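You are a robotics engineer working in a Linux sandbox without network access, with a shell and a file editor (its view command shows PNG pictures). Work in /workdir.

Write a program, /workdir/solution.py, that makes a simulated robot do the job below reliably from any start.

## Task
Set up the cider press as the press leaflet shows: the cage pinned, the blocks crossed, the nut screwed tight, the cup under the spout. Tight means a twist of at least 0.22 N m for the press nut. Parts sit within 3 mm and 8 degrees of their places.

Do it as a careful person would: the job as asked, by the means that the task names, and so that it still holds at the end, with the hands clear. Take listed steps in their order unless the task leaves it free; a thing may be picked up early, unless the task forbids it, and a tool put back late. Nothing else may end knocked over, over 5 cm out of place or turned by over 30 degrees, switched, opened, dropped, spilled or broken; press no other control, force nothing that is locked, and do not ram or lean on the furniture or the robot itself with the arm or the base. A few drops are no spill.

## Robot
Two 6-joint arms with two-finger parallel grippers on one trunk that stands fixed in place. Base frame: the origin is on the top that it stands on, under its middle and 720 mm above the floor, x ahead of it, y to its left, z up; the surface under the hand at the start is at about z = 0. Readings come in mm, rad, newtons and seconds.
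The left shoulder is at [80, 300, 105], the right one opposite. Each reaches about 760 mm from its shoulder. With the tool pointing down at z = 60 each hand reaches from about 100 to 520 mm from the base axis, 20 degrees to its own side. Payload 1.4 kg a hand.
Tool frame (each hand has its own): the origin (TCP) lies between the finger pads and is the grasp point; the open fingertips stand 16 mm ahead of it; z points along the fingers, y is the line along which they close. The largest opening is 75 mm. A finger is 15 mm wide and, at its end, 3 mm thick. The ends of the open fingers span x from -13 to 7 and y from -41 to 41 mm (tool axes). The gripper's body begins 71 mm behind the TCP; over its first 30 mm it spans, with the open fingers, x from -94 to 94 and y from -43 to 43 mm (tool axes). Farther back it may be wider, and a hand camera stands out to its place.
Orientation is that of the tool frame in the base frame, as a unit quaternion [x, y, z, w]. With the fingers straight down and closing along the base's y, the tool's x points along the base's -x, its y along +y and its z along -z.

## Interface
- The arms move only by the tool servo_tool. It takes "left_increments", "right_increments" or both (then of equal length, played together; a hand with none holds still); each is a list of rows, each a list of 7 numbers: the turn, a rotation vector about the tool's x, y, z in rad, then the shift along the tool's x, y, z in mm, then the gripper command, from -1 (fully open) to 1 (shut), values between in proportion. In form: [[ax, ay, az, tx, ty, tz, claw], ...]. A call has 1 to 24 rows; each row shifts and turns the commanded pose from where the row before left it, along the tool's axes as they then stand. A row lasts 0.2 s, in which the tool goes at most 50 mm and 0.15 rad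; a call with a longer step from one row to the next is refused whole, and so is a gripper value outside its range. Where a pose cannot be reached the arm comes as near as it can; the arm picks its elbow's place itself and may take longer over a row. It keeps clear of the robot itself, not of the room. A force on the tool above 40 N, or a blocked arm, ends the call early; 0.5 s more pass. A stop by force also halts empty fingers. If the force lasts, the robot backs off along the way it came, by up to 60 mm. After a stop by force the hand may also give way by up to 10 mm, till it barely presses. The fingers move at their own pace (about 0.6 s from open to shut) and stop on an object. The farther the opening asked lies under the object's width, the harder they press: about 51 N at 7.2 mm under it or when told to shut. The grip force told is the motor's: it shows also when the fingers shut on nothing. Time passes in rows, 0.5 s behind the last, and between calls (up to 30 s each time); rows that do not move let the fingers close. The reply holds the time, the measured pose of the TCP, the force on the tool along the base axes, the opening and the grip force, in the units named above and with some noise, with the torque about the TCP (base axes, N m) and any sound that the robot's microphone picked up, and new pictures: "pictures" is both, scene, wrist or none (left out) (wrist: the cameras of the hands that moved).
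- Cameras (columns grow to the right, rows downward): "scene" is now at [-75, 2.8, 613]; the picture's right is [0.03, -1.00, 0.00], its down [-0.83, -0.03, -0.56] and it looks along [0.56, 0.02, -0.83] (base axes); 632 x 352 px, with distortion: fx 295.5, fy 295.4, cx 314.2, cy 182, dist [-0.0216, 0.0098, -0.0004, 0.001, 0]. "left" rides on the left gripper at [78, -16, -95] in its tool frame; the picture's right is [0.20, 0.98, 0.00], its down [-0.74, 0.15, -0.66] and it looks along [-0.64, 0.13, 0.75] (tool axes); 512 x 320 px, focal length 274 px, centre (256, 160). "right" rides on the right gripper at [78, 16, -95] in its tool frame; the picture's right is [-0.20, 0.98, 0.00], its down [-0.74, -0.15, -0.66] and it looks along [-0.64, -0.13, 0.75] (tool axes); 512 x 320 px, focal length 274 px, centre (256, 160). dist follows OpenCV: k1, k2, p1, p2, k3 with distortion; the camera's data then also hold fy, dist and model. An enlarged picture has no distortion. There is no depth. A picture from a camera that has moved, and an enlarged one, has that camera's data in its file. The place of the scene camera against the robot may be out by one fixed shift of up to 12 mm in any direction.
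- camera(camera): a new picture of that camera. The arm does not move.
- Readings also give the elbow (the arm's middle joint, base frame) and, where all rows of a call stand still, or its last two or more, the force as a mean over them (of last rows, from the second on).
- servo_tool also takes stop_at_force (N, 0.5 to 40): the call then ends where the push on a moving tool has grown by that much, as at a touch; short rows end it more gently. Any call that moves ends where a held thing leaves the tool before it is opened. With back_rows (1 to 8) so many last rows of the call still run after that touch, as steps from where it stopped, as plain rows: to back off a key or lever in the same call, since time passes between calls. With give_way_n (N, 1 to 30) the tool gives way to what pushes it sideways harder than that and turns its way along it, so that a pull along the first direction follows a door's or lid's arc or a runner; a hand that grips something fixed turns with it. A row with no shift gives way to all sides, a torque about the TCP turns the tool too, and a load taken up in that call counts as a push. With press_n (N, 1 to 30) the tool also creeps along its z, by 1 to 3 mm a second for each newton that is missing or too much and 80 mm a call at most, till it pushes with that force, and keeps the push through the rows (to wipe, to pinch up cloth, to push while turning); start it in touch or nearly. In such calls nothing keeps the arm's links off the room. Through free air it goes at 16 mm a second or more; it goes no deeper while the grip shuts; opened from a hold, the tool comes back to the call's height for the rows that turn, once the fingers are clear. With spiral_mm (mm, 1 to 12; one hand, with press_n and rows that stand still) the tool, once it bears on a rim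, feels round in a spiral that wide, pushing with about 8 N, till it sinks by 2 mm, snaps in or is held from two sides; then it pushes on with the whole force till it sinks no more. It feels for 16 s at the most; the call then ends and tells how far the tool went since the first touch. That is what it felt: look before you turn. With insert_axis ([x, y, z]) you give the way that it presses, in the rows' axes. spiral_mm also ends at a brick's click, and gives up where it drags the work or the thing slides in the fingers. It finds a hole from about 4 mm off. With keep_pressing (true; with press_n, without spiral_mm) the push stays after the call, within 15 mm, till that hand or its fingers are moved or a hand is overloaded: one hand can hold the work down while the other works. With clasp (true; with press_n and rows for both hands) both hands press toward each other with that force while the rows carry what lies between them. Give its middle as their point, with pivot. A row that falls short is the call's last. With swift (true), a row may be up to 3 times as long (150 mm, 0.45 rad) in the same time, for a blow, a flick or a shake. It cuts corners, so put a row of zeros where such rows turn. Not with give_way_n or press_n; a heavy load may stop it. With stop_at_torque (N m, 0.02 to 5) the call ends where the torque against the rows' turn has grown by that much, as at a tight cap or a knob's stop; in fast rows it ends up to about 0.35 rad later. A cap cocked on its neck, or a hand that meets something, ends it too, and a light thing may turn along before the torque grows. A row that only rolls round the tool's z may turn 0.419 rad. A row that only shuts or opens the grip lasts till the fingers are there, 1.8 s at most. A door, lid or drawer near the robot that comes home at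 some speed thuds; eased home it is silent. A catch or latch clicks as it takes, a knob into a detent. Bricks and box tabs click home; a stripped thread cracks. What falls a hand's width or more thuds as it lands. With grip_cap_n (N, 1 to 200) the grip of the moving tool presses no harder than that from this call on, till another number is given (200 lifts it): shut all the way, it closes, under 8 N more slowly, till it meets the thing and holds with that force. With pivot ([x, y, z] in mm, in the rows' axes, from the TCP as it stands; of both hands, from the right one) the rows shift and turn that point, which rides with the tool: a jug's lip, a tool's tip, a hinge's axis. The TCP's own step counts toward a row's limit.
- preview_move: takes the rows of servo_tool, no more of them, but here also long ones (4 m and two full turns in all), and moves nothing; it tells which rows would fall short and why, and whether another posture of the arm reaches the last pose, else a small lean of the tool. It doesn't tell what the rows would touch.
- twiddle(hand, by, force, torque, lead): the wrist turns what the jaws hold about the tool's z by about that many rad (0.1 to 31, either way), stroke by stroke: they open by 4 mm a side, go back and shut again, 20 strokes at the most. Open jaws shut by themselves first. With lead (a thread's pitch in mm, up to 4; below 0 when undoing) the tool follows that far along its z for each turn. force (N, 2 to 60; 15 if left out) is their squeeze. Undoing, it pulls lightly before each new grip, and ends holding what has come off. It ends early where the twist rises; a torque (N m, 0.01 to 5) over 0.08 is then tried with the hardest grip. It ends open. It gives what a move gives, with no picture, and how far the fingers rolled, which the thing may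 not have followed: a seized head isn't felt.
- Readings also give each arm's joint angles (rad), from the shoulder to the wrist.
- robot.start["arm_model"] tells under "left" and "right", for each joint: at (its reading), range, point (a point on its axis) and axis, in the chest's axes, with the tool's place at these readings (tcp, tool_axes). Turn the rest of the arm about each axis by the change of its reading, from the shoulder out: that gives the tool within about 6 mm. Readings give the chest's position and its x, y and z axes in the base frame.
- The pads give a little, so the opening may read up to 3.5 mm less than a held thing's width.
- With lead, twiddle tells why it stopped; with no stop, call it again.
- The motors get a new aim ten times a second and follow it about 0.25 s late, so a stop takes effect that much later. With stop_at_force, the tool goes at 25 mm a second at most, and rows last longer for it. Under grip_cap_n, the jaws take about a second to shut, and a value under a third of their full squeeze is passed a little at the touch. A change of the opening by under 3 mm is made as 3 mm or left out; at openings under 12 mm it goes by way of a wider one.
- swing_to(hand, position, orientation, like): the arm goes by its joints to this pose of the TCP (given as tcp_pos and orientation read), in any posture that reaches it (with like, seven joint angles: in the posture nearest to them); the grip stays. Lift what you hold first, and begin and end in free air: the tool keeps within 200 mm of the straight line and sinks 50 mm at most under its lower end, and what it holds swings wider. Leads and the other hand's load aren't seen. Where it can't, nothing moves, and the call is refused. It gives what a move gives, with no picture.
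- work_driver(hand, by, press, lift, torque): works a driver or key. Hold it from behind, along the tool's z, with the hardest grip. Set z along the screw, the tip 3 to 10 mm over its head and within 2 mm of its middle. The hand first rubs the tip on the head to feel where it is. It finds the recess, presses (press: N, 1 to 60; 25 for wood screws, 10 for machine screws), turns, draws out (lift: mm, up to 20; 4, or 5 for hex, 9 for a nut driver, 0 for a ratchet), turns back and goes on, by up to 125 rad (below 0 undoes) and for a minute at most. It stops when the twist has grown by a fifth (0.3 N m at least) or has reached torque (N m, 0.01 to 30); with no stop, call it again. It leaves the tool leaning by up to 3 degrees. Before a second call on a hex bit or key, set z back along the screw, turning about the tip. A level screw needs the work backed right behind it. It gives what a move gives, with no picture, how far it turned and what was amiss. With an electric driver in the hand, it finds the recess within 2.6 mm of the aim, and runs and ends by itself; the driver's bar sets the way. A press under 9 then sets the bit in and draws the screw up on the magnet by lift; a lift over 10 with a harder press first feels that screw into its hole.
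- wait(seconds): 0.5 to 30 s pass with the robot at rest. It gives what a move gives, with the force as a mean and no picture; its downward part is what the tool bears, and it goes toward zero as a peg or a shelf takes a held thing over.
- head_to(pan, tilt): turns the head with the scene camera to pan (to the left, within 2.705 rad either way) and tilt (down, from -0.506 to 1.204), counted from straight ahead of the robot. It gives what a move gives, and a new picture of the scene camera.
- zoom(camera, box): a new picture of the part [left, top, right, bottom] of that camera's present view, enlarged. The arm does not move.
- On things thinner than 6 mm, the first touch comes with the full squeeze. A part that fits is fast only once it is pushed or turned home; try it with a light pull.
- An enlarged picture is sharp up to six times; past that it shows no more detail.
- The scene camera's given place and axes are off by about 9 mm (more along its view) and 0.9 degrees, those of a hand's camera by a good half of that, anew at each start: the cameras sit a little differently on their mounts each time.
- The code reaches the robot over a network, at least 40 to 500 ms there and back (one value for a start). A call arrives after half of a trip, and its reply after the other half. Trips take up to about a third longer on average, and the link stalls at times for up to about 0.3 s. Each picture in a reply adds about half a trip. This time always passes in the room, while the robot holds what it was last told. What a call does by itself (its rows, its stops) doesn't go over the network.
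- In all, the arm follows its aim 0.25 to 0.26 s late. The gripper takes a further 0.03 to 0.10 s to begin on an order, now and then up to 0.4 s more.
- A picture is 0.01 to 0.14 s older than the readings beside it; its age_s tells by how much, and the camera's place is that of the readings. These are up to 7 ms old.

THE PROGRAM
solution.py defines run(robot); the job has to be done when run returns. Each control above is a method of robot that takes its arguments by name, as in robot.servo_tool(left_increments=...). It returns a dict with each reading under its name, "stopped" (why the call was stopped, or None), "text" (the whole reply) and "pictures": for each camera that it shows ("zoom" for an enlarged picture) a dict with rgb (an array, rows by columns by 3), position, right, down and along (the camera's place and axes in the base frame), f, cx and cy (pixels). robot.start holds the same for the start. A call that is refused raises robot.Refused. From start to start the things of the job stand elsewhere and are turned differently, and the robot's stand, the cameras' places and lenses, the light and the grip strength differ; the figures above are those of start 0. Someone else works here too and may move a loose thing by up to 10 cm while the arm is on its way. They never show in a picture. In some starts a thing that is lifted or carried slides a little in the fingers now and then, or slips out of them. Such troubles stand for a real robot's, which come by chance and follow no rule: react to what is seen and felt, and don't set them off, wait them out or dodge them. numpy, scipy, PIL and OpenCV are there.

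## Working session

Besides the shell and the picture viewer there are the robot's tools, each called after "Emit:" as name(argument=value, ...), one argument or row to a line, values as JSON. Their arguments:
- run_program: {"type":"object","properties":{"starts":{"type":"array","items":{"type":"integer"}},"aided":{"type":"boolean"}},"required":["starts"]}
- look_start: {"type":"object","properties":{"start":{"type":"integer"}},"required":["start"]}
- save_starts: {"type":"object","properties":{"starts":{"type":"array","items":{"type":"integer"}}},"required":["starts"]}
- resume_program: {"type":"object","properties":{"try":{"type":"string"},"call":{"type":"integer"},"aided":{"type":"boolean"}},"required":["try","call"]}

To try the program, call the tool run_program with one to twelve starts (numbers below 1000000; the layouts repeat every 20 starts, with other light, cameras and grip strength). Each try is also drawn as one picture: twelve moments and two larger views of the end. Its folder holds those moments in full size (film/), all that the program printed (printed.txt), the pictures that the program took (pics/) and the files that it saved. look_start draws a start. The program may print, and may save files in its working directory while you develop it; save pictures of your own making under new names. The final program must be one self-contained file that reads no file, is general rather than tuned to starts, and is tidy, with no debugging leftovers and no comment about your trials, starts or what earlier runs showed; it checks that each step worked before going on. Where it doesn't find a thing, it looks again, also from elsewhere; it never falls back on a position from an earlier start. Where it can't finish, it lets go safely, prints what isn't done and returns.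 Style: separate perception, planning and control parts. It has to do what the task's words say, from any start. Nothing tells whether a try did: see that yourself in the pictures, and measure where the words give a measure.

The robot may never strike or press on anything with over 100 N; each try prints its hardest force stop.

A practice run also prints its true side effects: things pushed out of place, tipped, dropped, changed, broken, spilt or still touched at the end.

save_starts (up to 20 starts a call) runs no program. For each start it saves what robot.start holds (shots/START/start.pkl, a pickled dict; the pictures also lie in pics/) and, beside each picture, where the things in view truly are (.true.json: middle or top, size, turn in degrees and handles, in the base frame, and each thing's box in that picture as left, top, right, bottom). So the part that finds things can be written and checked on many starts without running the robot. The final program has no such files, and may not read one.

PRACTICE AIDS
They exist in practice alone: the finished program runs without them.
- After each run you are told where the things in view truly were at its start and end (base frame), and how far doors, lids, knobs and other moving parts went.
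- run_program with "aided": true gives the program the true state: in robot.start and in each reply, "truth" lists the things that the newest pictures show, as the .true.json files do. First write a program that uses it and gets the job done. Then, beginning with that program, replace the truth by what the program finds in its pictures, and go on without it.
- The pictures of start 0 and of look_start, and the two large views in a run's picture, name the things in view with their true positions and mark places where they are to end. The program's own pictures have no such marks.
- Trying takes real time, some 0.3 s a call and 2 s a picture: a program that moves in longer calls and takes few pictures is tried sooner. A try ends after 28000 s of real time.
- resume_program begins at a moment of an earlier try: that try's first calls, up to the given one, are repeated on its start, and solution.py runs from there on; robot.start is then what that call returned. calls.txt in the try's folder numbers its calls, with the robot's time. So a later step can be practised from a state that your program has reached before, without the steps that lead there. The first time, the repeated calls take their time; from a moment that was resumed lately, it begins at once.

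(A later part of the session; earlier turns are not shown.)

```bash
cd /workdir; cat src/g_plan.py
```

```text
# ======================================================================================
# Planning: grips, places and routes
# ======================================================================================

PARK = np.array([0.0, -0.55, 1.65, 0.65, np.pi / 2, 0.0])
PICK_ROOM, RELEASE_ROOM = 16, 6  # how much wider than the thing the fingers open
USUAL_ROOM, SCANT_ROOM = -1.0, -3.0  # the least free room, less the solids' slack
HUB, STIR_RADIUS, FINGERTIP = 31, 32.0, np.array([1.3, 0.0, TIP])


class Trouble(Exception):
    """A step did not go as planned."""


def room_solids():
    """The table top and the shelves beside it."""
    s = Shape()
    s.brick((-300, 900), (-900, 900), (-200, 0), slack=-2.5)
    s.brick((-300, 900), (-900, -650), (0, 900))
    return Solids.joined([s.finish().solids, STAND])


ROOM = room_solids()


def turns(count):
    return [pose(R=rz(2 * np.pi * n / count)) for n in range(count)]


def spins(kind):
    """The turns after which a thing is the same for the hand."""
    return turns(kind.folds or 24)


def upright(T):
    return tilt(T) < 0.8


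class Grip:
    """A way to hold a thing: the tool's pose in the thing's frame, and the width between the pads."""

    def __init__(self, tool, width, cost=0.0):
        self.tool, self.width, self.cost = tool, width, cost

    def opening(self, room):
        return min(round(self.width + room), 75)


def holds(kind):
    """Where the pads may take a thing: (point, heading of the fingers' flat side, width, cost)."""
    if kind in HALVES:
        return [((70.26 * math.cos(a), 70.26 * math.sin(a), 85 - depth), a + side, 10, 0.7 * (a - np.pi / 2) ** 2 + 3 / depth)
                for a in np.radians(np.arange(10, 180, 20)) for side in (np.pi / 2, -np.pi / 2) for depth in (8, 11)]
    if kind is LID:
        return [((0, KNOB_Y, 21.5), heading(T), 15, 0) for T in turns(24)]
    if kind is BLOCK:
        return [((x, 0, z), 0, 22, (x / 45) ** 2 + z / 30) for x in range(-36, 37, 6) for z in (13, 16.5)]
    if kind is PLATE:
        return [((x, 0, 6.5), 0, 48, (x / 30) ** 2) for x in (0, 10, -10, 20, -20, 30, -30, 38, -38)]
    if kind is NUT:
        return ([((0, 0, 15), yaw, HUB, yaw ** 2) for yaw in (0, 0.25, -0.25, 0.5)]
                + [((x, 0, 16), 0, 9.6, 1.0) for x in (31, -31)])
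    height, width = {PIN: (62, 17), WASHER: (5.5, 35), CUP: (27, 56)}[kind]
    return [((0, 0, height), 0, width, 0)]


@functools.lru_cache(None)
def grips(kind, steep=False):
    """The grips on a kind of thing. The steep ones serve to stand up what has fallen over."""
    found, most = [], 66 if steep else 48
    for ((x, y, z), yaw, width, cost), lean in itertools.product(holds(kind), np.radians(np.arange(-most, most + 1, 6))):
        under_pad = 5.7 * abs(math.sin(lean)) + 4 * math.cos(lean)
        tool = tool_pose([x, y, max(z, under_pad + 1.2)], yaw, lean) @ pose(-PAD)
        if gripper_solids("left", width + 1).at(tool).gap_to(kind.shape.solids, 2) > -1.6:
            found.append(Grip(tool, width, cost + (lean - 0.1) ** 2))
    return found


def swung(q, angle):
    """The posture with the whole arm swung up about the shoulder."""
    return np.maximum(q - [0, angle, 0, 0, 0, 0], np.minimum(JOINT_LOW + 0.6, q))


def raised(hand, q, height):
    """The posture with the pads straight above where they are. Higher up, the tool has to lean outward for that."""
    frames = link_frames(hand, q)
    pads, across = frames[-1] @ pose(PAD), frames[0][:3, 1]
    for lean, room in ((0, 0.15), (height / 800, 0.1), (height / 400, 0.03)):
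        higher = inverse(hand, pose(pads[:3, 3] + height * UP, rot(-across * lean) @ pads[:3, :3]) @ pose(-PAD))
        if joint_room(higher) > min(room, joint_room(q) - 0.02):
            return higher
    return swung(q, height / 350)


def near_pose(T, grip):
    """From here the open hand goes straight to a grip on a thing at this pose."""
    tool, away = T @ grip.tool, 1.2 * UP + T[:3, 2]
    return shifted(tool, 24 * unit(away - (away @ tool[:3, 1]) * tool[:3, 1]))


def posture_cost(q):
    room = joint_room(q)
    if room < 0.01 or abs(q[4] - np.pi / 2) > 1.1:
        return np.inf
    return (12 * max(0.25 - room, 0) ** 2 + 350 * max(0.11 - room, 0) ** 2
            + 0.15 * (q[4] - np.pi / 2) ** 2 + 0.03 * q[5] ** 2 + 0.6 * max(1.1 - q[2], 0))


def clearance(hand, q, gap, obstacles, load=None, most=30.0):
    """The free room round an arm and its load, which is given in tool axes. The arm knows the place of its own links
    well, so room toward them counts fivefold."""
    frames = link_frames(hand, q)
    links = [link.at(F) for link, F in zip(LINKS, frames)]
    front = [solids.at(frames[-1]) for solids in (gripper_solids(hand, gap), load) if solids]
    room = min(solids.gap_to(obstacles, most) for solids in front + [Solids.joined(links[1:])])
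    own = min(solids.gap_to(link, 20) + spare for solids in front for link, spare in zip(links, (1, 10, -2)))
    return min(room, max(own, 5 * own - 24))


def hover_pose(hand, near, gap, obstacles):
    """A little way back from a near pose, where the hand's camera has a good view; that pose itself if there is no room."""
    q = inverse(hand, near)
    for T in (near @ pose([0, 0, -42]), forward(hand, raised(hand, q, 38)), near @ pose([0, 0, -20])) if q is not None else ():
        if joint_room(inverse(hand, T)) > 0.04 and clearance(hand, inverse(hand, T), gap, obstacles, most=7) > 6:
            return T
    return near


def pointing(hand, point, turn, lean):
    """The tool's pose with the shut fingers' tip at a point, leaning away from the shoulder but for a turn."""
    return tool_pose(point, math.atan2(point[1] - 300 * SIDE[hand], point[0] - 60) + turn, lean) @ pose(-FINGERTIP)


def stirring(nut, R, angle):
    """The tool's pose with the shut fingers' tip on the circle of the nut's wings, just under them."""
    return pose(nut[:3, 3] + rz(angle) @ [STIR_RADIUS, 0, 10] - R @ FINGERTIP, R)


class Site:
    """Where a thing is taken up or put down.

    goal: gives its pose there, by the latest estimate; spins: the turns of that pose that do as well;
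    way: the shifts by which it comes or goes, the farthest first; room: how much wider than it the fingers open;
    landmarks: the things that the goal goes by; ahead: solids that will be in the way by the time it is used.
    """

    def __init__(self, planner, thing, goal, way, room, turned=None, landmarks=(), ahead=()):
        self.thing, self.goal, self.way, self.room, self.landmarks = thing, goal, way, room, landmarks
        self.spins, self.planner = turned or spins(thing.kind), planner
        self.poses = [goal() @ spin for spin in self.spins]
        self.obstacles = {hand: Solids.joined([planner.obstacles(hand, [thing]), *ahead]) for hand in SIDE}
        self.reach, self.best = functools.lru_cache(None)(self.reach), functools.lru_cache(None)(self.best)

    def reach(self, hand, grip):
        """The poses that the arm reaches with this grip, as (cost, index), the cheapest first."""
        found = []
        for index, T in enumerate(self.poses):
            tool, cost = T @ grip.tool, 0.0
            if tool[2, 2] < -0.38:
                for spot in (shifted(tool, self.way[0]), shifted(tool, 24 * UP), tool):
                    cost = max(cost, self.planner.effort(hand, spot)) if cost < np.inf else cost
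                found.append((cost + self.planner.reluctance(hand, tool) if cost < np.inf else cost, index))
        return sorted(f for f in found if f[0] < np.inf)

    def bound(self, hand, grip):
        return min(self.reach(hand, grip), default=[np.inf])[0]

    def clearance(self, hand, grip, T):
        tool, near, own = T @ grip.tool, near_pose(T, grip), self.thing.shape.solids.at(T)
        wide, least = grip.opening(self.room), 8.0
        checks = [(tool, wide, 0)] + [(shifted(tool, shift), round(grip.width), 0) for shift in self.way]
        for spot, gap, wanted in checks + [(near, wide, 2)]:
            q = inverse(hand, spot)
            least = min(least, -9 if q is None else clearance(hand, q, gap, self.obstacles[hand], most=14) - wanted)
            if least < -4:
                return least
        if least > 1.5 and hover_pose(hand, near, wide, self.obstacles[hand]) is near:
            least = 1.5
        return min(least, *(gripper_solids(hand, wide).at(spot).gap_to(own, 8) + 1.5 for spot in (tool, near)))

    def opening(self, hand, grip, T):
        """How far the fingers can open here to let go."""
        for room in (PICK_ROOM, 11):
            fingers = gripper_solids(hand, grip.opening(room))
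            if all(fingers.at(spot).gap_to(self.obstacles[hand], 4) > 2 for spot in (T @ grip.tool, near_pose(T, grip))):
                return grip.opening(room)
        return grip.opening(RELEASE_ROOM)

    def hidden(self, hand, grip, T):
        """The share of the thing that the arm hides from the head on the way here."""
        T = shifted(T, self.way[min(1, len(self.way) - 1)])
        arm = [arm_solids(hand, inverse(hand, T @ grip.tool)), gripper_solids(hand, round(grip.width)).at(T @ grip.tool)]
        return Solids.joined(arm).hide(apply(T, self.thing.shape.skin[::4]), self.planner.world.head).mean()

    def best(self, hand, grip, least=None):
        """The cost and the index of the pose with which this grip does best here, with at least so much room."""
        best, least = (np.inf, None), least or self.planner.least_room
        for cost, index in self.reach(hand, grip):
            if cost >= best[0]:
                break
            room = self.clearance(hand, grip, self.poses[index])
            cost += 0.06 * max(5 - room, 0) ** 2 if room > least else np.inf
            if cost < best[0] and self.landmarks and self.thing.kind in (PLATE, WASHER, NUT, CUP):
                cost += 2 * max(self.hidden(hand, grip, self.poses[index]) - 0.5, 0)
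            best = min(best, (cost, index), key=lambda b: b[0])
        return best


def cheapest(sites, choices, limit=np.inf, count=1):
    """The few (cost, hand, grip) that do best at all these sites."""
    bounds = []
    for hand, grip in choices:
        bound = grip.cost
        for site in sites:
            bound += site.bound(hand, grip) if bound < limit else 0
        bounds.append((bound, hand, grip))
    found = []
    for bound, hand, grip in sorted(bounds, key=lambda b: b[0]):
        if bound >= (found[-1][0] if len(found) == count else limit):
            break
        cost = grip.cost
        for site in sites:
            cost += site.best(hand, grip)[0] if cost < limit else 0
        if cost < limit:
            found = sorted(found + [(cost, hand, grip)], key=lambda f: f[0])[:count]
    return found


class Transfer:
    """One hand takes a thing from a site; `spot` is where it puts it down to take it anew, if it has to."""

    def __init__(self, cost, hand, grip, pick, spot=None):
        self.cost, self.hand, self.grip, self.thing, self.spot = cost, hand, grip, pick.thing, spot
        self.spin, self.way = pick.spins[pick.best(hand, grip)[1]], pick.way


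class Planner:
    REGRIP_COST = 1.6

    def __init__(self, world):
        self.world, self.shunned, self.least_room = world, [], USUAL_ROOM

    def effort(self, hand, tool):
        """The cost of the posture for a tool pose. The joints' ends go by what the arm reads."""
        q = inverse(hand, tool)
        return np.inf if q is None else posture_cost(q - self.world.joint_error(hand, q))

    def reluctance(self, hand, tool):
        """The extra cost of a tool pose like those at which something has gone wrong."""
        twists = [twist_between(T, tool) for other, T in self.shunned if other == hand and norm((T - tool)[:3, 3]) < 35]
        return sum(2.0 for twist in twists if norm(twist[3:]) < 0.25)

    def parked(self, hand):
        return abs(self.world.joints(hand) - PARK).max() < 0.12

    def obstacles(self, hand, apart=(), parked=True):
        """What an arm has to keep clear of. The other arm counts as parked, or else as it stands."""
        world, other = self.world, next(h for h in SIDE if h != hand)
        parts = [ROOM] + ([arm_solids(other, PARK)] if parked else [world.robot_solids([other])])
        for thing in world.things:
            if thing not in apart and not thing.hand:
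                solids = world.solids(thing)
                solids.slack = solids.slack - 2.5 * (thing.kind in BOARDS)
                parts.append(solids)
        return Solids.joined(parts)

    def passable(self, hand, tools, gap, obstacles):
        return all(self.effort(hand, T) < 1.5 and clearance(hand, inverse(hand, T), gap, obstacles, most=4) > 2 for T in tools)

    # ---- bringing things from place to place

    def lift(self, kind, T):
        """The shifts by which a thing leaves a place on the table or in a holder, the farthest first."""
        return [55 * T[:3, 2], 36 * T[:3, 2], 15 * T[:3, 2]] if kind is PIN and upright(T) else [30 * UP]

    def pick_site(self, thing, way=None, ahead=()):
        T = self.world.pose(thing)
        return Site(self, thing, lambda: T, self.lift(thing.kind, T) if way is None else way, PICK_ROOM, ahead=ahead)

    def spot_site(self, thing, spot, room=PICK_ROOM, ahead=()):
        return Site(self, thing, lambda: spot, self.lift(thing.kind, spot), room, ahead=ahead)

    def spots(self, thing):
        """Free and level places where a thing may be put down: a few for each heading. A pin needs a holder."""
        world, shape = self.world, thing.shape
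        others = Solids.joined([STAND] + [world.solids(t) for t in world.things if t is not thing and t.kind not in BOARDS])
        if thing.kind is PIN:
            holders = [world.pose(board) @ pose([*at, BOARD_TOP]) for board in world.of_kind(CAGE_BOARD) for at in PIN_HOLDERS]
            yield from (T for T in holders if shape.solids.at(T).gap_to(others) > 5)
            return
        grid = np.array([[x, y, 0.0] for x in range(150, 500, 25) for y in range(-450, 451, 25)])
        foot = shape.skin[shape.skin[:, 2] < 5][::3]
        regions = ([290, 40, 0], 3), ([250, -330, 0], 5), (world.centre(thing) * [1, 1, 0], 6)
        for turn in turns(12)[:12 // (thing.kind.folds or 12)]:
            taken = []
            for middle, count in regions if len(world.of_kind(*BOARDS)) == 2 else regions[:1]:
                for point in grid[np.argsort(np.linalg.norm(grid - middle, axis=1))[:200]]:
                    if len(taken) < count and all(norm(point - other) > 60 for other in taken):
                        T = shifted(turn, point - apply(turn, shape.centre * [1, 1, 0]))
                        if shape.solids.at(shifted(T, 5 * UP)).gap_to(others, 16) > 15:
                            heights = np.array([world.ground(apply(T, foot) + 10 * spin[:3, 0]) for spin in turns(4)])
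                            if np.ptp(heights) < 2.5:
                                taken.append(point)
                                yield shifted(T, heights.mean() * UP)

    def choices(self, thing):
        return [(hand, grip) for hand in SIDE for grip in grips(thing.kind, not upright(self.world.pose(thing)))]

    def taking(self, pick, limit=np.inf):
        """The best way just to take a thing; None if there is none."""
        return next((Transfer(*found, pick) for found in cheapest([pick], self.choices(pick.thing), limit)), None)

    def transfer(self, pick, place, ahead=()):
        """The best way to bring a thing to a site, with a stop on the table if need be; None if there is none.
        If solids are ahead, it always stops, where they will leave it within reach."""
        thing, choices = pick.thing, self.choices(pick.thing)
        best = None if ahead else next((Transfer(*found, pick) for found in cheapest([place, pick], choices)), None)
        if best and (thing.kind is PIN or best.cost < self.REGRIP_COST + 1):
            return best
        firsts, seconds = ([found for hand in SIDE for found in cheapest([site], [c for c in choices if c[0] == hand], count=14)]
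                           for site in (pick, place))
        for spot in self.spots(thing) if firsts and seconds else ():
            limit = (best.cost if best else np.inf) - self.REGRIP_COST
            site = self.spot_site(thing, spot, ahead=ahead)
            for later, _, _ in cheapest([site, place], [f[1:] for f in seconds], limit - min(f[0] for f in firsts)):
                for cost, hand, grip in cheapest([site, pick], [f[1:] for f in firsts], limit - later):
                    best = Transfer(cost + later + self.REGRIP_COST, hand, grip, pick, spot)
        return best

    def aside(self, thing, grip, preferred=()):
        """A site where a held thing can be put down; None if there is none."""
        sites = (self.spot_site(thing, spot, RELEASE_ROOM) for spot in itertools.chain(preferred, self.spots(thing)))
        return next((site for site in sites if site.best(thing.hand, grip)[0] < 4), None)

    def drag(self, thing):
        """For a thing with a hole that no grip reaches: the hand, its pose with a fingertip in that hole, and the shift
        that brings the thing within reach; None if there is none."""
        world, T, shape = self.world, self.world.pose(thing), thing.shape
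        hole, floor = apply(T, 2 * shape.centre) - 3 * UP, np.quantile(world.ground(apply(T, shape.skin)), 0.7)
        others = Solids.joined([STAND] + [world.solids(t) for t in world.things if t is not thing and t.kind not in BOARDS])
        tools = [(hand, pointing(hand, hole, turn, lean)) for lean in (0.4, 0.55, 0.25, 0.7, -0.3)
                 for turn in (0, 0.4, -0.4, 0.8, -0.8) for hand in SIDE]
        shifts = sorted((length * turn[:3, 0] for length in (60, 110) for turn in turns(12)),
                        key=lambda shift: norm((hole + shift)[:2] - [400, 20]) + 0.7 * norm(shift))
        for shift in shifts:
            grounds = [world.ground(apply(T, shape.skin) + share * shift) for share in (0.6, 1)]
            path = [shape.solids.at(shifted(T, share * shift + 2 * UP)).gap_to(others) for share in (0.3, 0.6, 1)]
            if np.max(grounds) > floor + 4 or np.ptp(grounds[1]) > 2 or min(path) < 5:
                continue
            end = self.spot_site(thing, pose([*(hole + shift)[:2], grounds[1].mean()], rz(heading(T))))
            for hand, tool in tools if cheapest([end], self.choices(thing), 2.5) else ():
                if self.passable(hand, [shifted(tool, s) for s in (0 * UP, 20 * UP, shift / 2, shift, shift + 20 * UP)], 0,
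                                 end.obstacles[hand]):
                    return hand, tool, shift

    # ---- turning the nut

    def stir(self, nut):
        """The hand and the tool's orientation with which a fingertip can go round the nut."""
        T, found = self.world.pose(nut), []
        for hand, turn, lean in itertools.product(SIDE, (0, 0.3, -0.3, 0.6, -0.6), (0.45, 0.55, 0.7)):
            R = pointing(hand, T[:3, 3], turn, lean)[:3, :3]
            tools = [shifted(stirring(T, R, a), z * UP) for a in np.arange(8) * np.pi / 4 for z in (0, 30)]
            found.append((max(self.effort(hand, tool) for tool in tools) + 3 * lean + 0.3 * turn ** 2, hand, R, tools))
        for _, hand, R, tools in sorted(found, key=lambda f: f[0]):
            if self.passable(hand, tools, 0, self.obstacles(hand, [nut])):
                return hand, R
        raise Trouble("no finger can go round the nut")

    def stroke(self, nut):
        """How to take the nut by its hub so as to turn it farthest clockwise, and how far that is."""
        pick, step, found = self.pick_site(nut, [24 * UP]), 0.15, []
        for hand, grip in self.choices(nut):
            for cost, index in pick.reach(hand, grip) if grip.width == HUB else ():
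                tools = (pick.poses[index] @ pose(R=rz(-step * n)) @ grip.tool for n in range(1, 23))
                easy = itertools.takewhile(lambda T: max(self.effort(hand, shifted(T, z * UP)) for z in (0, 28)) < 0.8, tools)
                found.append((cost + grip.cost + 0.8 * self.parked(hand), hand, grip, index, list(easy)))
        best = (np.inf, None, 0.0)
        for cost, hand, grip, index, tools in sorted(found, key=lambda f: f[0] - 2 * step * len(f[4])):
            if cost - 2 * step * len(tools) < best[0] and pick.clearance(hand, grip, pick.poses[index]) > 1:
                free = list(itertools.takewhile(lambda T: self.passable(
                    hand, [T, shifted(T, 28 * UP)], grip.opening(PICK_ROOM), pick.obstacles[hand]), tools))
                if len(free) > 1 and cost - 2 * step * len(free) < best[0]:
                    best = (cost - 2 * step * len(free), (hand, grip, pick.spins[index]), step * len(free))
        if best[1] is None:
            raise Trouble("no grip can turn the nut")
        return (*best[1], best[2])

    # ---- moving through free air

    def route(self, hand, goal, load=None):
        """The postures by which an arm gets to a goal posture, each with its share of the wanted room."""
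        world = self.world
        start, obstacles = world.joints(hand), self.obstacles(hand, parked=False)
        solids = load and load.shape.solids.at(world.filter.value[load])
        wanted, gap = 16 + 2 * min(world.doubt(hand), 15), round(world.gap[hand])

        @functools.lru_cache(None)
        def room(q):
            return clearance(hand, np.array(q), gap, obstacles, solids, wanted)

        least, best = min(room(tuple(start)), room(tuple(goal)), 6) - 2, (np.inf, None)
        vias = [[(height, raised(hand, q, height)) for height in (0, 30, 60, 100, 150, 220)]
                + [(40 + 400 * angle, swung(q, angle)) for angle in (0.2, 0.4, 0.7, 1.2)] for q in (start, goal)]
        for (a, first), (b, second) in sorted(itertools.product(*vias), key=lambda pair: pair[0][0] + pair[1][0]):
            corners, cost, chain = [start, first, second, goal], 0.06 * (a + b), []
            for A, B in zip(corners, corners[1:]):
                steps = math.ceil(norm((B - A) * [500, 500, 400, 250, 200, 110]) / 18 - 0.01)
                chain += [tuple(A + (B - A) * (n + 1) / steps) for n in range(steps)]
            for q in chain[2::4] + chain[::4] + chain[1::2]:
                if cost < best[0]:
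                    cost += 14 * (1 - room(q) / wanted) ** 2 + 60 * (room(q) < least) if room(q) > min(least, 0) else np.inf
            best = min(best, (cost, chain), key=lambda c: c[0])
        if best[1] is None:
            raise Trouble("there is no free route")
        return [(np.array(q), room(q) / wanted) for q in best[1]]

    def view(self, hand, point, distance=330.0):
        """A posture with room to spare from which the hand's camera sees a point; None if there is none."""
        obstacles, mount = self.obstacles(hand), self.world.filter.value[hand, "mount"]
        outward = math.atan2(point[1] - 300 * SIDE[hand], point[0] - 60)
        others = [self.world.solids(t) for t in self.world.things if norm(self.world.centre(t) - point) > 60]
        blockers, found = Solids.joined(others + [STAND]), []
        for turn, lean, far in itertools.product((0, 0.5, -0.5, 1, -1, 1.6, -1.6), (0.15, 0.4, 0.65, -0.15), (1, 0.8, 1.25)):
            T = tool_pose([0, 0, 0], outward + turn, lean)
            T = shifted(T, point - apply(T @ mount, np.array([0, 0.2, 1]) * distance * far))
            if self.effort(hand, T) < 2 and not blockers.hide(np.array([point]), apply(T, mount[:3, 3]))[0]:
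                found.append((self.effort(hand, T) + 0.2 * abs(turn) + lean ** 2 + abs(far - 1), tuple(inverse(hand, T))))
        wanted = 20 + 2 * min(self.world.doubt(hand), 15)
        return next((np.array(q) for _, q in sorted(found) if clearance(hand, np.array(q), 75, obstacles, most=60) > wanted), None)


# ======================================================================================
# Planning: the leaflet's steps
# ======================================================================================

LID_TOP, PLATE_TOP, NUT_SEAT = POMACE + 11.1, POMACE + 67.1, POMACE + 77.5
THREAD_START, PITCH = 196.0, 1.75
CUP_OUT, BLOCK_OUT = 140.5, 32.0
STACKED = (LID, BLOCK, PLATE, WASHER)


class Step:
    """One part's place in the frame of the press, and the shifts (in the part's frame) by which it gets there."""

    def __init__(self, name, kind, at, yaw, way):
        self.name, self.kind, self.place, self.way = name, kind, pose(at, rz(yaw)), np.array(way, float)
        self.spins = turns(24) if kind is NUT else spins(kind)
        self.tries, self.passed = 0, False

    def lies_on(self, other):
        return self.kind in STACKED and other.kind in STACKED and self.place[2, 3] > other.place[2, 3]

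    def misfit(self, T, goal):
        """How far a part at this pose is from its goal: sideways, upward and in angle."""
        spin = self.nearest_spin(T, goal)
        points = [self.kind.shape.centre] + [(x, 0, 56) for x in (EYE_X, -EYE_X) if self.kind in HALVES]
        shifts = apply(T, points) - apply(goal @ spin, points)
        angle = norm(rotvec((inv(goal @ spin) @ T)[:3, :3])) if len(self.spins) < 3 else tilt(inv(goal) @ T)
        return np.linalg.norm(shifts[:, :2], axis=1).max(), shifts[0, 2], angle

    def nearest_spin(self, T, goal):
        return max(self.spins, key=lambda spin: np.trace(inv(goal @ spin) @ T))


def leaflet_steps():
    half_way, pin_way = [(0, 12, 78), (0, 12, 25), (0, 12, 4), (0, 0, 2.5)], [(0, 0, 64), (0, 0, 43), (0, 0, 20)]
    lid_way, block_way = [(0, 17, 61), (0, 0.5, 34), (0, 0.5, 6)], [(0, 14, 45), (0, 0, 27), (0, 0, 4)]
    pin_foot = FLOOR + HIGH_EYE[1] - PIN_SHAFT
    return [Step("the low-eyed cage half", LOW_HALF, (0, 0, FLOOR), 0, half_way),
            Step("the high-eyed cage half", HIGH_HALF, (0, 0, FLOOR), np.pi, half_way),
            Step("the far locking pin", PIN, (EYE_X, 0, pin_foot), 0, pin_way),
            Step("the locking pin by the spout", PIN, (-EYE_X, 0, pin_foot), 0, pin_way),
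            Step("the far lid", LID, (0, 0, POMACE), -np.pi / 2, lid_way),
            Step("the near lid", LID, (0, 0, POMACE), np.pi / 2, lid_way),
            Step("the left lower block", BLOCK, (0, BLOCK_OUT, LID_TOP), 0, block_way),
            Step("the right lower block", BLOCK, (0, -BLOCK_OUT, LID_TOP), np.pi, block_way),
            Step("the far upper block", BLOCK, (BLOCK_OUT, 0, LID_TOP + 22), -np.pi / 2, block_way),
            Step("the near upper block", BLOCK, (-BLOCK_OUT, 0, LID_TOP + 22), np.pi / 2, block_way),
            Step("the thrust plate", PLATE, (0, 0, LID_TOP + 44), 0, [(0, 0, 64), (0, 0, 49), (0, 0, 28), (0, 0, 5)]),
            Step("the washer", WASHER, (0, 0, PLATE_TOP), 0, [(0, 0, 52), (0, 0, 37), (0, 0, 18), (0, 0, 4)]),
            Step("the press nut", NUT, (0, 0, THREAD_START + 0.7), 0, [(0, 0, 30), (0, 0, 15.5), (0, 0, 6)]),
            Step("the cup", CUP, (-CUP_OUT, 0, 0), 0, [(-28, 0, 70), (-28, 0, 3), (0, 0, 3)])]
```

```bash
cd /workdir; cat src/e_world.py src/a_geometry.py
```

```text
# ======================================================================================
# Perception: one estimate of the cameras, the arms' errors and the things
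# ======================================================================================

class Filter:
    """A Kalman filter over named poses and vectors. A pose's error is a twist in its own axes.
    A linear function of the errors is a list of terms (name, matrix)."""

    def __init__(self):
        self.value, self.slot, self.cov = {}, {}, np.zeros((0, 0))

    def add(self, key, value, cov):
        if key not in self.slot:
            self.slot[key] = slice(len(self.cov), len(self.cov) + len(cov))
            self.cov = np.pad(self.cov, (0, len(cov)))
        self.value[key] = value
        self.fade(key, 0.0, cov)

    def fade(self, key, keep, cov):
        """Keeps a share of an error and adds an independent one."""
        slot = self.slot[key]
        self.cov[slot] *= keep
        self.cov[:, slot] *= keep
        self.cov[slot, slot] += cov

    def matrix(self, terms):
        H = np.zeros((len(terms[0][1]), len(self.cov)))
        for key, block in terms:
            H[:, self.slot[key]] += block
        return H

    def shake(self, terms, cov):
        """Adds one error that several values share; the terms tell what it does to each."""
        G = self.matrix([(key, block.T) for key, block in terms])
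        self.cov += G.T @ cov @ G

    def spread(self, terms):
        H = self.matrix(terms)
        return H @ self.cov @ H.T

    def redefine(self, key, value, terms):
        A = np.eye(len(self.cov))
        A[self.slot[key]] = self.matrix(terms)
        self.value[key], self.cov = value, A @ self.cov @ A.T

    def update(self, terms, information, drive):
        """Takes in a measurement of the terms; `drive` is its information times its value."""
        H = self.matrix(terms)
        shared = self.cov @ H.T
        gain = shared @ np.linalg.inv(np.eye(len(H)) + information @ H @ shared)
        step, cov = gain @ drive, self.cov - gain @ information @ shared.T
        self.cov = (cov + cov.T) / 2
        for key, value in self.value.items():
            change = step[self.slot[key]]
            self.value[key] = moved(value, change) if value.ndim == 2 else value + change


class Thing:
    def __init__(self, kind):
        self.kind, self.shape, self.hand = kind, kind.shape, None
        self.lost, self.fallen = False, False  # not where it was believed to be; slipped out of the fingers
        self.fitted, self.turns = kind is PRESS, 0.0  # a part of the press; how far it has been screwed on
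        self.share, self.misses = 0.0, 0  # how much of it the last picture could show; pictures in a row that lacked it


def read_pose(readings, hand):
    return pose(readings[hand + "_tcp_pos"], Rotation.from_quat(readings[hand + "_orientation"]).as_matrix())


def error_basis(q):
    """How offsets, gain errors and sag turn into errors of the joint angles."""
    sag = np.zeros((6, 3))
    sag[1, 0], sag[2, 1], sag[3, 2] = math.sin(q[1]), math.sin(q[1] + q[2]), math.sin(q[1] + q[2] + q[3])
    return np.hstack([np.eye(6), np.diag(q - [0, 0.4, 1.4, 1, np.pi / 2, 0]), sag])


class World:
    """Where everything truly is, as far as the readings and the pictures tell."""

    PLAY = variances(0.7, 0.0035)

    def __init__(self, start):
        self.filter, self.things, self.told_mount, self.told_shift = Filter(), [], {}, {hand: [] for hand in SIDE}
        self.read, self.q, self.gap, self.head = {}, {}, {}, np.array(start["pictures"]["scene"]["position"])
        self.filter.add("scene", np.eye(4), variances(11.0, 0.012))
        for hand in SIDE:
            turn = read_pose(start, hand)[:3, :3].T @ Picture(start["pictures"][hand], hand).told[:3, :3]
            self.told_mount[hand] = pose(CAMERA_AT * [1, SIDE[hand], 1], turn)
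            self.filter.add((hand, "mount"), self.told_mount[hand], variances([3.5, 3.5, 5], 0.007))
            self.filter.add((hand, "joints"), np.zeros(15), np.diag([0.025] * 6 + [0.012] * 9) ** 2)
            self.filter.add((hand, "play"), np.zeros(6), self.PLAY)
        self.take(start)

    def take(self, readings):
        for hand in SIDE:
            self.gap[hand] = readings[hand + "_finger_gap"]
            self.arm_at(hand, read_pose(readings, hand), np.delete(readings[hand + "_joint angles"], 2))

    def take_picture(self, picture):
        """A hand's picture tells where that arm has come to rest, but for a fixed shift against its readings."""
        hand = picture.camera
        T = picture.told @ inv(self.told_mount[hand])
        self.told_shift[hand].append((T - self.read[hand])[:3, 3])
        self.arm_at(hand, shifted(T, -np.median(self.told_shift[hand], axis=0)), self.q[hand])

    def arm_at(self, hand, T, q):
        way = twist_between(self.read.get(hand, T), T)
        way = norm(way[:3]) + 150 * norm(way[3:])
        keep = math.exp(-way / 150) * (0.97 if way > 1 else 1)
        self.filter.value[hand, "play"] *= keep
        self.filter.fade((hand, "play"), keep, (1 - keep ** 2) * self.PLAY)
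        exact = inverse(hand, T)
        self.read[hand], self.q[hand] = T, q if exact is None or abs(exact - q).max() > 0.1 else exact

    # ---- the arms

    def joint_error(self, hand, q):
        return error_basis(q) @ self.filter.value[hand, "joints"]

    def joints(self, hand):
        return self.q[hand] + self.joint_error(hand, self.q[hand])

    def tool(self, hand):
        return moved(forward(hand, self.joints(hand)), self.filter.value[hand, "play"])

    def joints_to_read(self, hand, q):
        return q - self.joint_error(hand, q - self.joint_error(hand, q))

    def pose_to_read(self, hand, T):
        """What the arm reads when its tool is truly at a pose."""
        q = inverse(hand, moved(T, -self.filter.value[hand, "play"]))
        return self.read[hand] @ inv(self.tool(hand)) @ T if q is None else forward(hand, self.joints_to_read(hand, q))

    def tool_terms(self, hand):
        frames = link_frames(hand, self.joints(hand))
        return [((hand, "joints"), joint_twists(hand, frames) @ error_basis(self.q[hand])),
                ((hand, "play"), adjoint(frames[-1]))]

    def doubt(self, hand):
        """The standard error of the tool's place."""
        A = adjoint(inv(self.tool(hand)))[:3]
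        return math.sqrt(np.linalg.eigvalsh(self.filter.spread([(key, A @ J) for key, J in self.tool_terms(hand)]))[2])

    def robot_solids(self, hands=SIDE):
        return Solids.joined([solids for hand in hands for solids in (
            arm_solids(hand, self.joints(hand)), gripper_solids(hand, round(self.gap[hand])).at(self.tool(hand)))])

    # ---- the cameras

    def eye(self, picture):
        if picture.camera == "scene":
            return picture.told @ self.filter.value["scene"]
        return self.tool(picture.camera) @ self.filter.value[picture.camera, "mount"]

    def eye_terms(self, picture):
        own = adjoint(self.eye(picture))
        if picture.camera == "scene":
            return [("scene", own)]
        return self.tool_terms(picture.camera) + [((picture.camera, "mount"), own)]

    # ---- the things

    def of_kind(self, *kinds):
        return [thing for thing in self.things if thing.kind in kinds]

    def pose(self, thing):
        T = self.filter.value[thing]
        return self.tool(thing.hand) @ T if thing.hand else T

    def centre(self, thing):
        return apply(self.pose(thing), thing.shape.centre)

    def solids(self, thing):
        return thing.shape.solids.at(self.pose(thing))

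    def seen_terms(self, thing, picture):
        """The twist of a thing against a picture's eye, in the thing's axes."""
        A = adjoint(inv(self.pose(thing)))
        carried = self.tool_terms(thing.hand) if thing.hand else []
        return ([(thing, np.eye(6))] + [(key, A @ J) for key, J in carried]
                + [(key, -A @ J) for key, J in self.eye_terms(picture)])

    def slack(self, thing, shift, turn=None):
        """A covariance for a thing's pose; a held thing turns about the pads. A round thing's spin is left as it is."""
        turn = shift / thing.shape.levers if turn is None else np.ones(3) * turn
        pivot = apply(inv(self.filter.value[thing]), PAD) if thing.hand else thing.shape.centre
        return about(pivot, variances(shift, turn * [1, 1, 1 if thing.kind.folds else 1e-3]))

    def loosen(self, thing, shift, turn=None):
        self.filter.fade(thing, 1.0, self.slack(thing, shift, turn))

    def jolt(self, shift, turn):
        """The press may have slid on the table, with all that is fitted to it."""
        for press in self.of_kind(PRESS):
            terms = [(thing, adjoint(inv(self.pose(thing)) @ self.pose(press))) for thing in self.things if thing.fitted]
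            self.filter.shake(terms, variances([shift, shift, 0], [0, 0, turn]))

    def add(self, kind, T):
        thing = Thing(kind)
        self.filter.add(thing, T, self.slack(thing, 30, 0.15))
        self.things.append(thing)
        return thing

    def turn_frame(self, thing, spin):
        """Names a thing's pose anew, after a known turn or one that leaves it the same."""
        self.filter.redefine(thing, self.filter.value[thing] @ spin, [(thing, adjoint(inv(spin)))])

    def attach(self, thing, hand, grip):
        """From now on the thing rides with the tool, which aimed at this pose on it; the fingers have centred it."""
        off = apply(inv(self.tool(hand)) @ self.pose(thing) @ grip, PAD) - PAD
        in_hand = pose(off * [1, 0, 1]) @ inv(grip)
        thing.hand, thing.fitted, A = hand, False, adjoint(inv(in_hand) @ pose(PAD))
        self.filter.add(thing, in_hand, A @ variances([1.3, 0.5, 1.3], [0.02, 0.03, 0.03]) @ A.T)

    def detach(self, thing):
        T = self.pose(thing)
        terms = [(thing, np.eye(6))] + [(key, adjoint(inv(T)) @ J) for key, J in self.tool_terms(thing.hand)]
        thing.hand = None
        self.filter.redefine(thing, T, terms)
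        self.loosen(thing, 0.7, 0.02)

    def measure(self, terms, fit, picture, floor=0.25):
        """Takes in a fit. The floor stands for the errors of the shape itself."""
        shape, eye = fit.shape, self.eye(picture)
        depth = norm(apply(fit.pose, shape.centre) - eye[:3, 3])
        error = sighting_cov(shape, fit.pose, eye, floor, floor * depth / shape.radius, 1.5 * floor / shape.levers)
        soften = np.linalg.inv(np.eye(6) + fit.information @ error)
        self.filter.update(terms, soften @ fit.information, soften @ fit.drive)

    def ground(self, points):
        boards = [self.solids(board) for board in self.of_kind(*BOARDS)]
        return Solids.joined(boards).top_under(points) if boards else np.zeros(len(points))

    def touch_down(self, thing, ground, error):
        """Takes in that a thing touches a ground, which is given as a function of points."""
        T = self.pose(thing)
        points = apply(T, thing.shape.skin)
        gaps = points[:, 2] - ground(points)
        lowest = (adjoint(inv(pose(points[gaps.argmin()]))) @ adjoint(T))[2:3]
        self.filter.update([(thing, lowest)], np.array([[error ** -2]]), np.array([-gaps.min() * error ** -2]))

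    def rest(self, thing):
        """Takes in that a thing rests on the table, on a board or in a pin holder."""
        self.touch_down(thing, lambda points: 6.0, 8.0)
        T = self.pose(thing)
        points = apply(T, thing.shape.skin[thing.shape.skin[:, 2] < 5])
        heights = np.array([self.ground(points + [x, y, 0]) for x, y in ((0, 0), (8, 0), (-8, 0), (0, 8), (0, -8))])
        if thing.kind not in PARTS:
            height, errors = 0.0, [0.3, 0.002, 0.002]
        elif thing.kind is PIN and tilt(T) < 0.3:
            height, errors = BOARD_TOP, [1.0, 0.02, 0.02]
        elif np.ptp(heights) < 2 and tilt(T) < 0.14:
            height, errors = heights.mean(), [4.0, 0.012, 0.012]
        else:
            return self.touch_down(thing, lambda points: self.ground(points).clip(max=17), 5.0)
        information = np.diag(np.array(errors) ** -2.0)
        self.filter.update([(thing, adjoint(pose(R=T[:3, :3]))[2:5])], information,
                           information @ [height - T[2, 3], T[1, 2], -T[0, 2]])
"""Sets up the cider press as its leaflet shows.

The file has these parts: geometry, shapes, perception, planning, control and the job itself.
Lengths are in mm and angles in rad. A pose is a 4 x 4 matrix; a twist is (shift, turn).
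"""
import functools
import itertools
import math

import cv2
import numpy as np
from scipy.spatial import ConvexHull
from scipy.spatial.transform import Rotation

# ======================================================================================
# Geometry and arm kinematics
# ======================================================================================

SIDE = {"left": 1, "right": -1}
JOINT_LOW = np.array([-2.583, -1.535, 0.035, -1.535, 0.035, -2.059])
JOINT_HIGH = np.array([3.019, 2.059, 3.054, 1.535, 3.106, 2.059])
UPPER_ARM, FOREARM, FOREARM_BEND, WRIST = 264.0, 252.24, 0.2402, 74.0
TCP_FROM_WRIST, CAMERA_AT = np.array([44.0, 0.0, 166.2]), np.array([77.8, -16.1, -95.0])
STIFFNESS = np.array([80, 80, 80, 15, 15, 15]) * 1000.0  # N mm a rad
UP = np.array([0.0, 0.0, 1.0])


def rot(vector):
    return cv2.Rodrigues(np.array(vector, float))[0]


def rotvec(R):
    return Rotation.from_matrix(R).as_rotvec()


def rx(a):
    c, s = math.cos(a), math.sin(a)
    return np.array([[1, 0, 0], [0, c, -s], [0, s, c]])


def ry(a):
    c, s = math.cos(a), math.sin(a)
    return np.array([[c, 0, s], [0, 1, 0], [-s, 0, c]])


def rz(a):
    c, s = math.cos(a), math.sin(a)
    return np.array([[c, -s, 0], [s, c, 0], [0, 0, 1]])


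def pose(p=(0, 0, 0), R=None):
    T = np.eye(4)
    T[:3, 3] = p
    if R is not None:
        T[:3, :3] = R
    return T


def inv(T):
    return pose(-T[:3, :3].T @ T[:3, 3], T[:3, :3].T)


def apply(T, points):
    return np.asarray(points, float) @ T[:3, :3].T + T[:3, 3]


def unit(v):
    v = np.asarray(v, float)
    return v / (np.linalg.norm(v, axis=-1, keepdims=True) + 1e-12)


def norm(v):
    return float(np.linalg.norm(v))


def skew(v):
    return np.array([[0, -v[2], v[1]], [v[2], 0, -v[0]], [-v[1], v[0], 0]])


def wrap(a):
    return (a + np.pi) % (2 * np.pi) - np.pi


def moved(T, twist):
    """The pose after a twist in its own axes."""
    return T @ pose(twist[:3], rot(twist[3:]))


def twist_between(A, B):
    D = inv(A) @ B
    return np.concatenate([D[:3, 3], rotvec(D[:3, :3])])


def shifted(T, shift):
    """The pose after a shift along the base axes."""
    return pose(T[:3, 3] + shift, T[:3, :3])


def adjoint(T):
    """Takes a twist in the axes of T to one about the origin of T's parent frame."""
    A = np.zeros((6, 6))
    A[:3, :3] = A[3:, 3:] = T[:3, :3]
    A[:3, 3:] = skew(T[:3, 3]) @ T[:3, :3]
    return A


def heading(T):
    return math.atan2(T[1, 0], T[0, 0])


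def tilt(T):
    return math.acos(np.clip(T[2, 2], -1, 1))


def facing_down(direction):
    """The least turn that makes a direction point down."""
    axis = np.cross(unit(direction), -UP)
    return rot(math.acos(-unit(direction)[2]) * (unit(axis) if norm(axis) > 1e-6 else np.array([1.0, 0, 0])))


def tool_pose(p, yaw=0.0, lean=0.0):
    """Fingers down, leaning by `lean` toward the heading `yaw`; the camera is on the near side."""
    return pose(p, rz(yaw) @ ry(np.pi - lean))


def link_frames(hand, q):
    """The frames of the six joints and of the tool."""
    s = SIDE[hand]
    frames = [pose([60, 300 * s, 105], rz(-s * q[0]))]
    for p, R in (([20, 0, 0], ry(q[1])), ([0, 0, UPPER_ARM], ry(q[2])), ([-60, 0, 245], ry(q[3])),
                 ([0, 0, WRIST], rx(-s * (q[4] - np.pi / 2))), ([0, 0, 0], rz(-s * q[5])), (TCP_FROM_WRIST, None)):
        frames.append(frames[-1] @ pose(p, R))
    return frames


def joint_twists(hand, frames):
    """6 x 6: the twist about the base origin that each joint gives per rad."""
    s = SIDE[hand]
    axes = np.array([F[:3, k] * sign for F, k, sign in zip(frames, (2, 1, 1, 1, 0, 2), (-s, 1, 1, 1, -s, -s))])
    return np.vstack([np.cross([F[:3, 3] for F in frames[:6]], axes).T, axes.T])


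def forward(hand, q):
    return link_frames(hand, q)[-1]


def inverse(hand, T):
    """The joint angles (elbow up) for a tool pose, or None beyond the arm's length."""
    s = SIDE[hand]
    wrist = T[:3, 3] - T[:3, :3] @ TCP_FROM_WRIST - [60, 300 * s, 105]
    swing = math.atan2(wrist[1], wrist[0])
    R = rz(-swing) @ T[:3, :3]
    pitch = math.atan2(R[0, 2], R[2, 2])
    pitch += 2 * np.pi * (pitch < -1)
    out = math.hypot(wrist[0], wrist[1]) - 20 - WRIST * math.sin(pitch)
    high = wrist[2] - WRIST * math.cos(pitch)
    cosine = (out ** 2 + high ** 2 - UPPER_ARM ** 2 - FOREARM ** 2) / (2 * UPPER_ARM * FOREARM)
    if abs(cosine) > 1:
        return None
    bend = math.acos(cosine)
    shoulder = math.atan2(out, high) - math.atan2(FOREARM * math.sin(bend), UPPER_ARM + FOREARM * cosine)
    elbow = bend + FOREARM_BEND
    return np.array([-s * swing, shoulder, elbow, pitch - shoulder - elbow,
                     np.pi / 2 + s * math.asin(max(-1, min(1, R[1, 2]))), -s * math.atan2(R[1, 0], R[1, 1])])


def braced(hand, T, weight, at):
    """The command that keeps the soft arm at a pose under a weight, which hangs at a point in tool axes."""
    q = inverse(hand, T) if weight else None
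    if q is None:
        return T
    torques = weight * np.hstack([UP, np.cross(apply(T, at), UP)]) @ joint_twists(hand, link_frames(hand, q))
    return forward(hand, q + torques / STIFFNESS)


def joint_room(q):
    """How far a posture is from the joints' ends and from the stretched arm."""
    if q is None:
        return -1.0
    return min((q - JOINT_LOW).min(), (JOINT_HIGH - q).min(), 0.84 - 0.87 * math.cos(q[2] - FOREARM_BEND))
```

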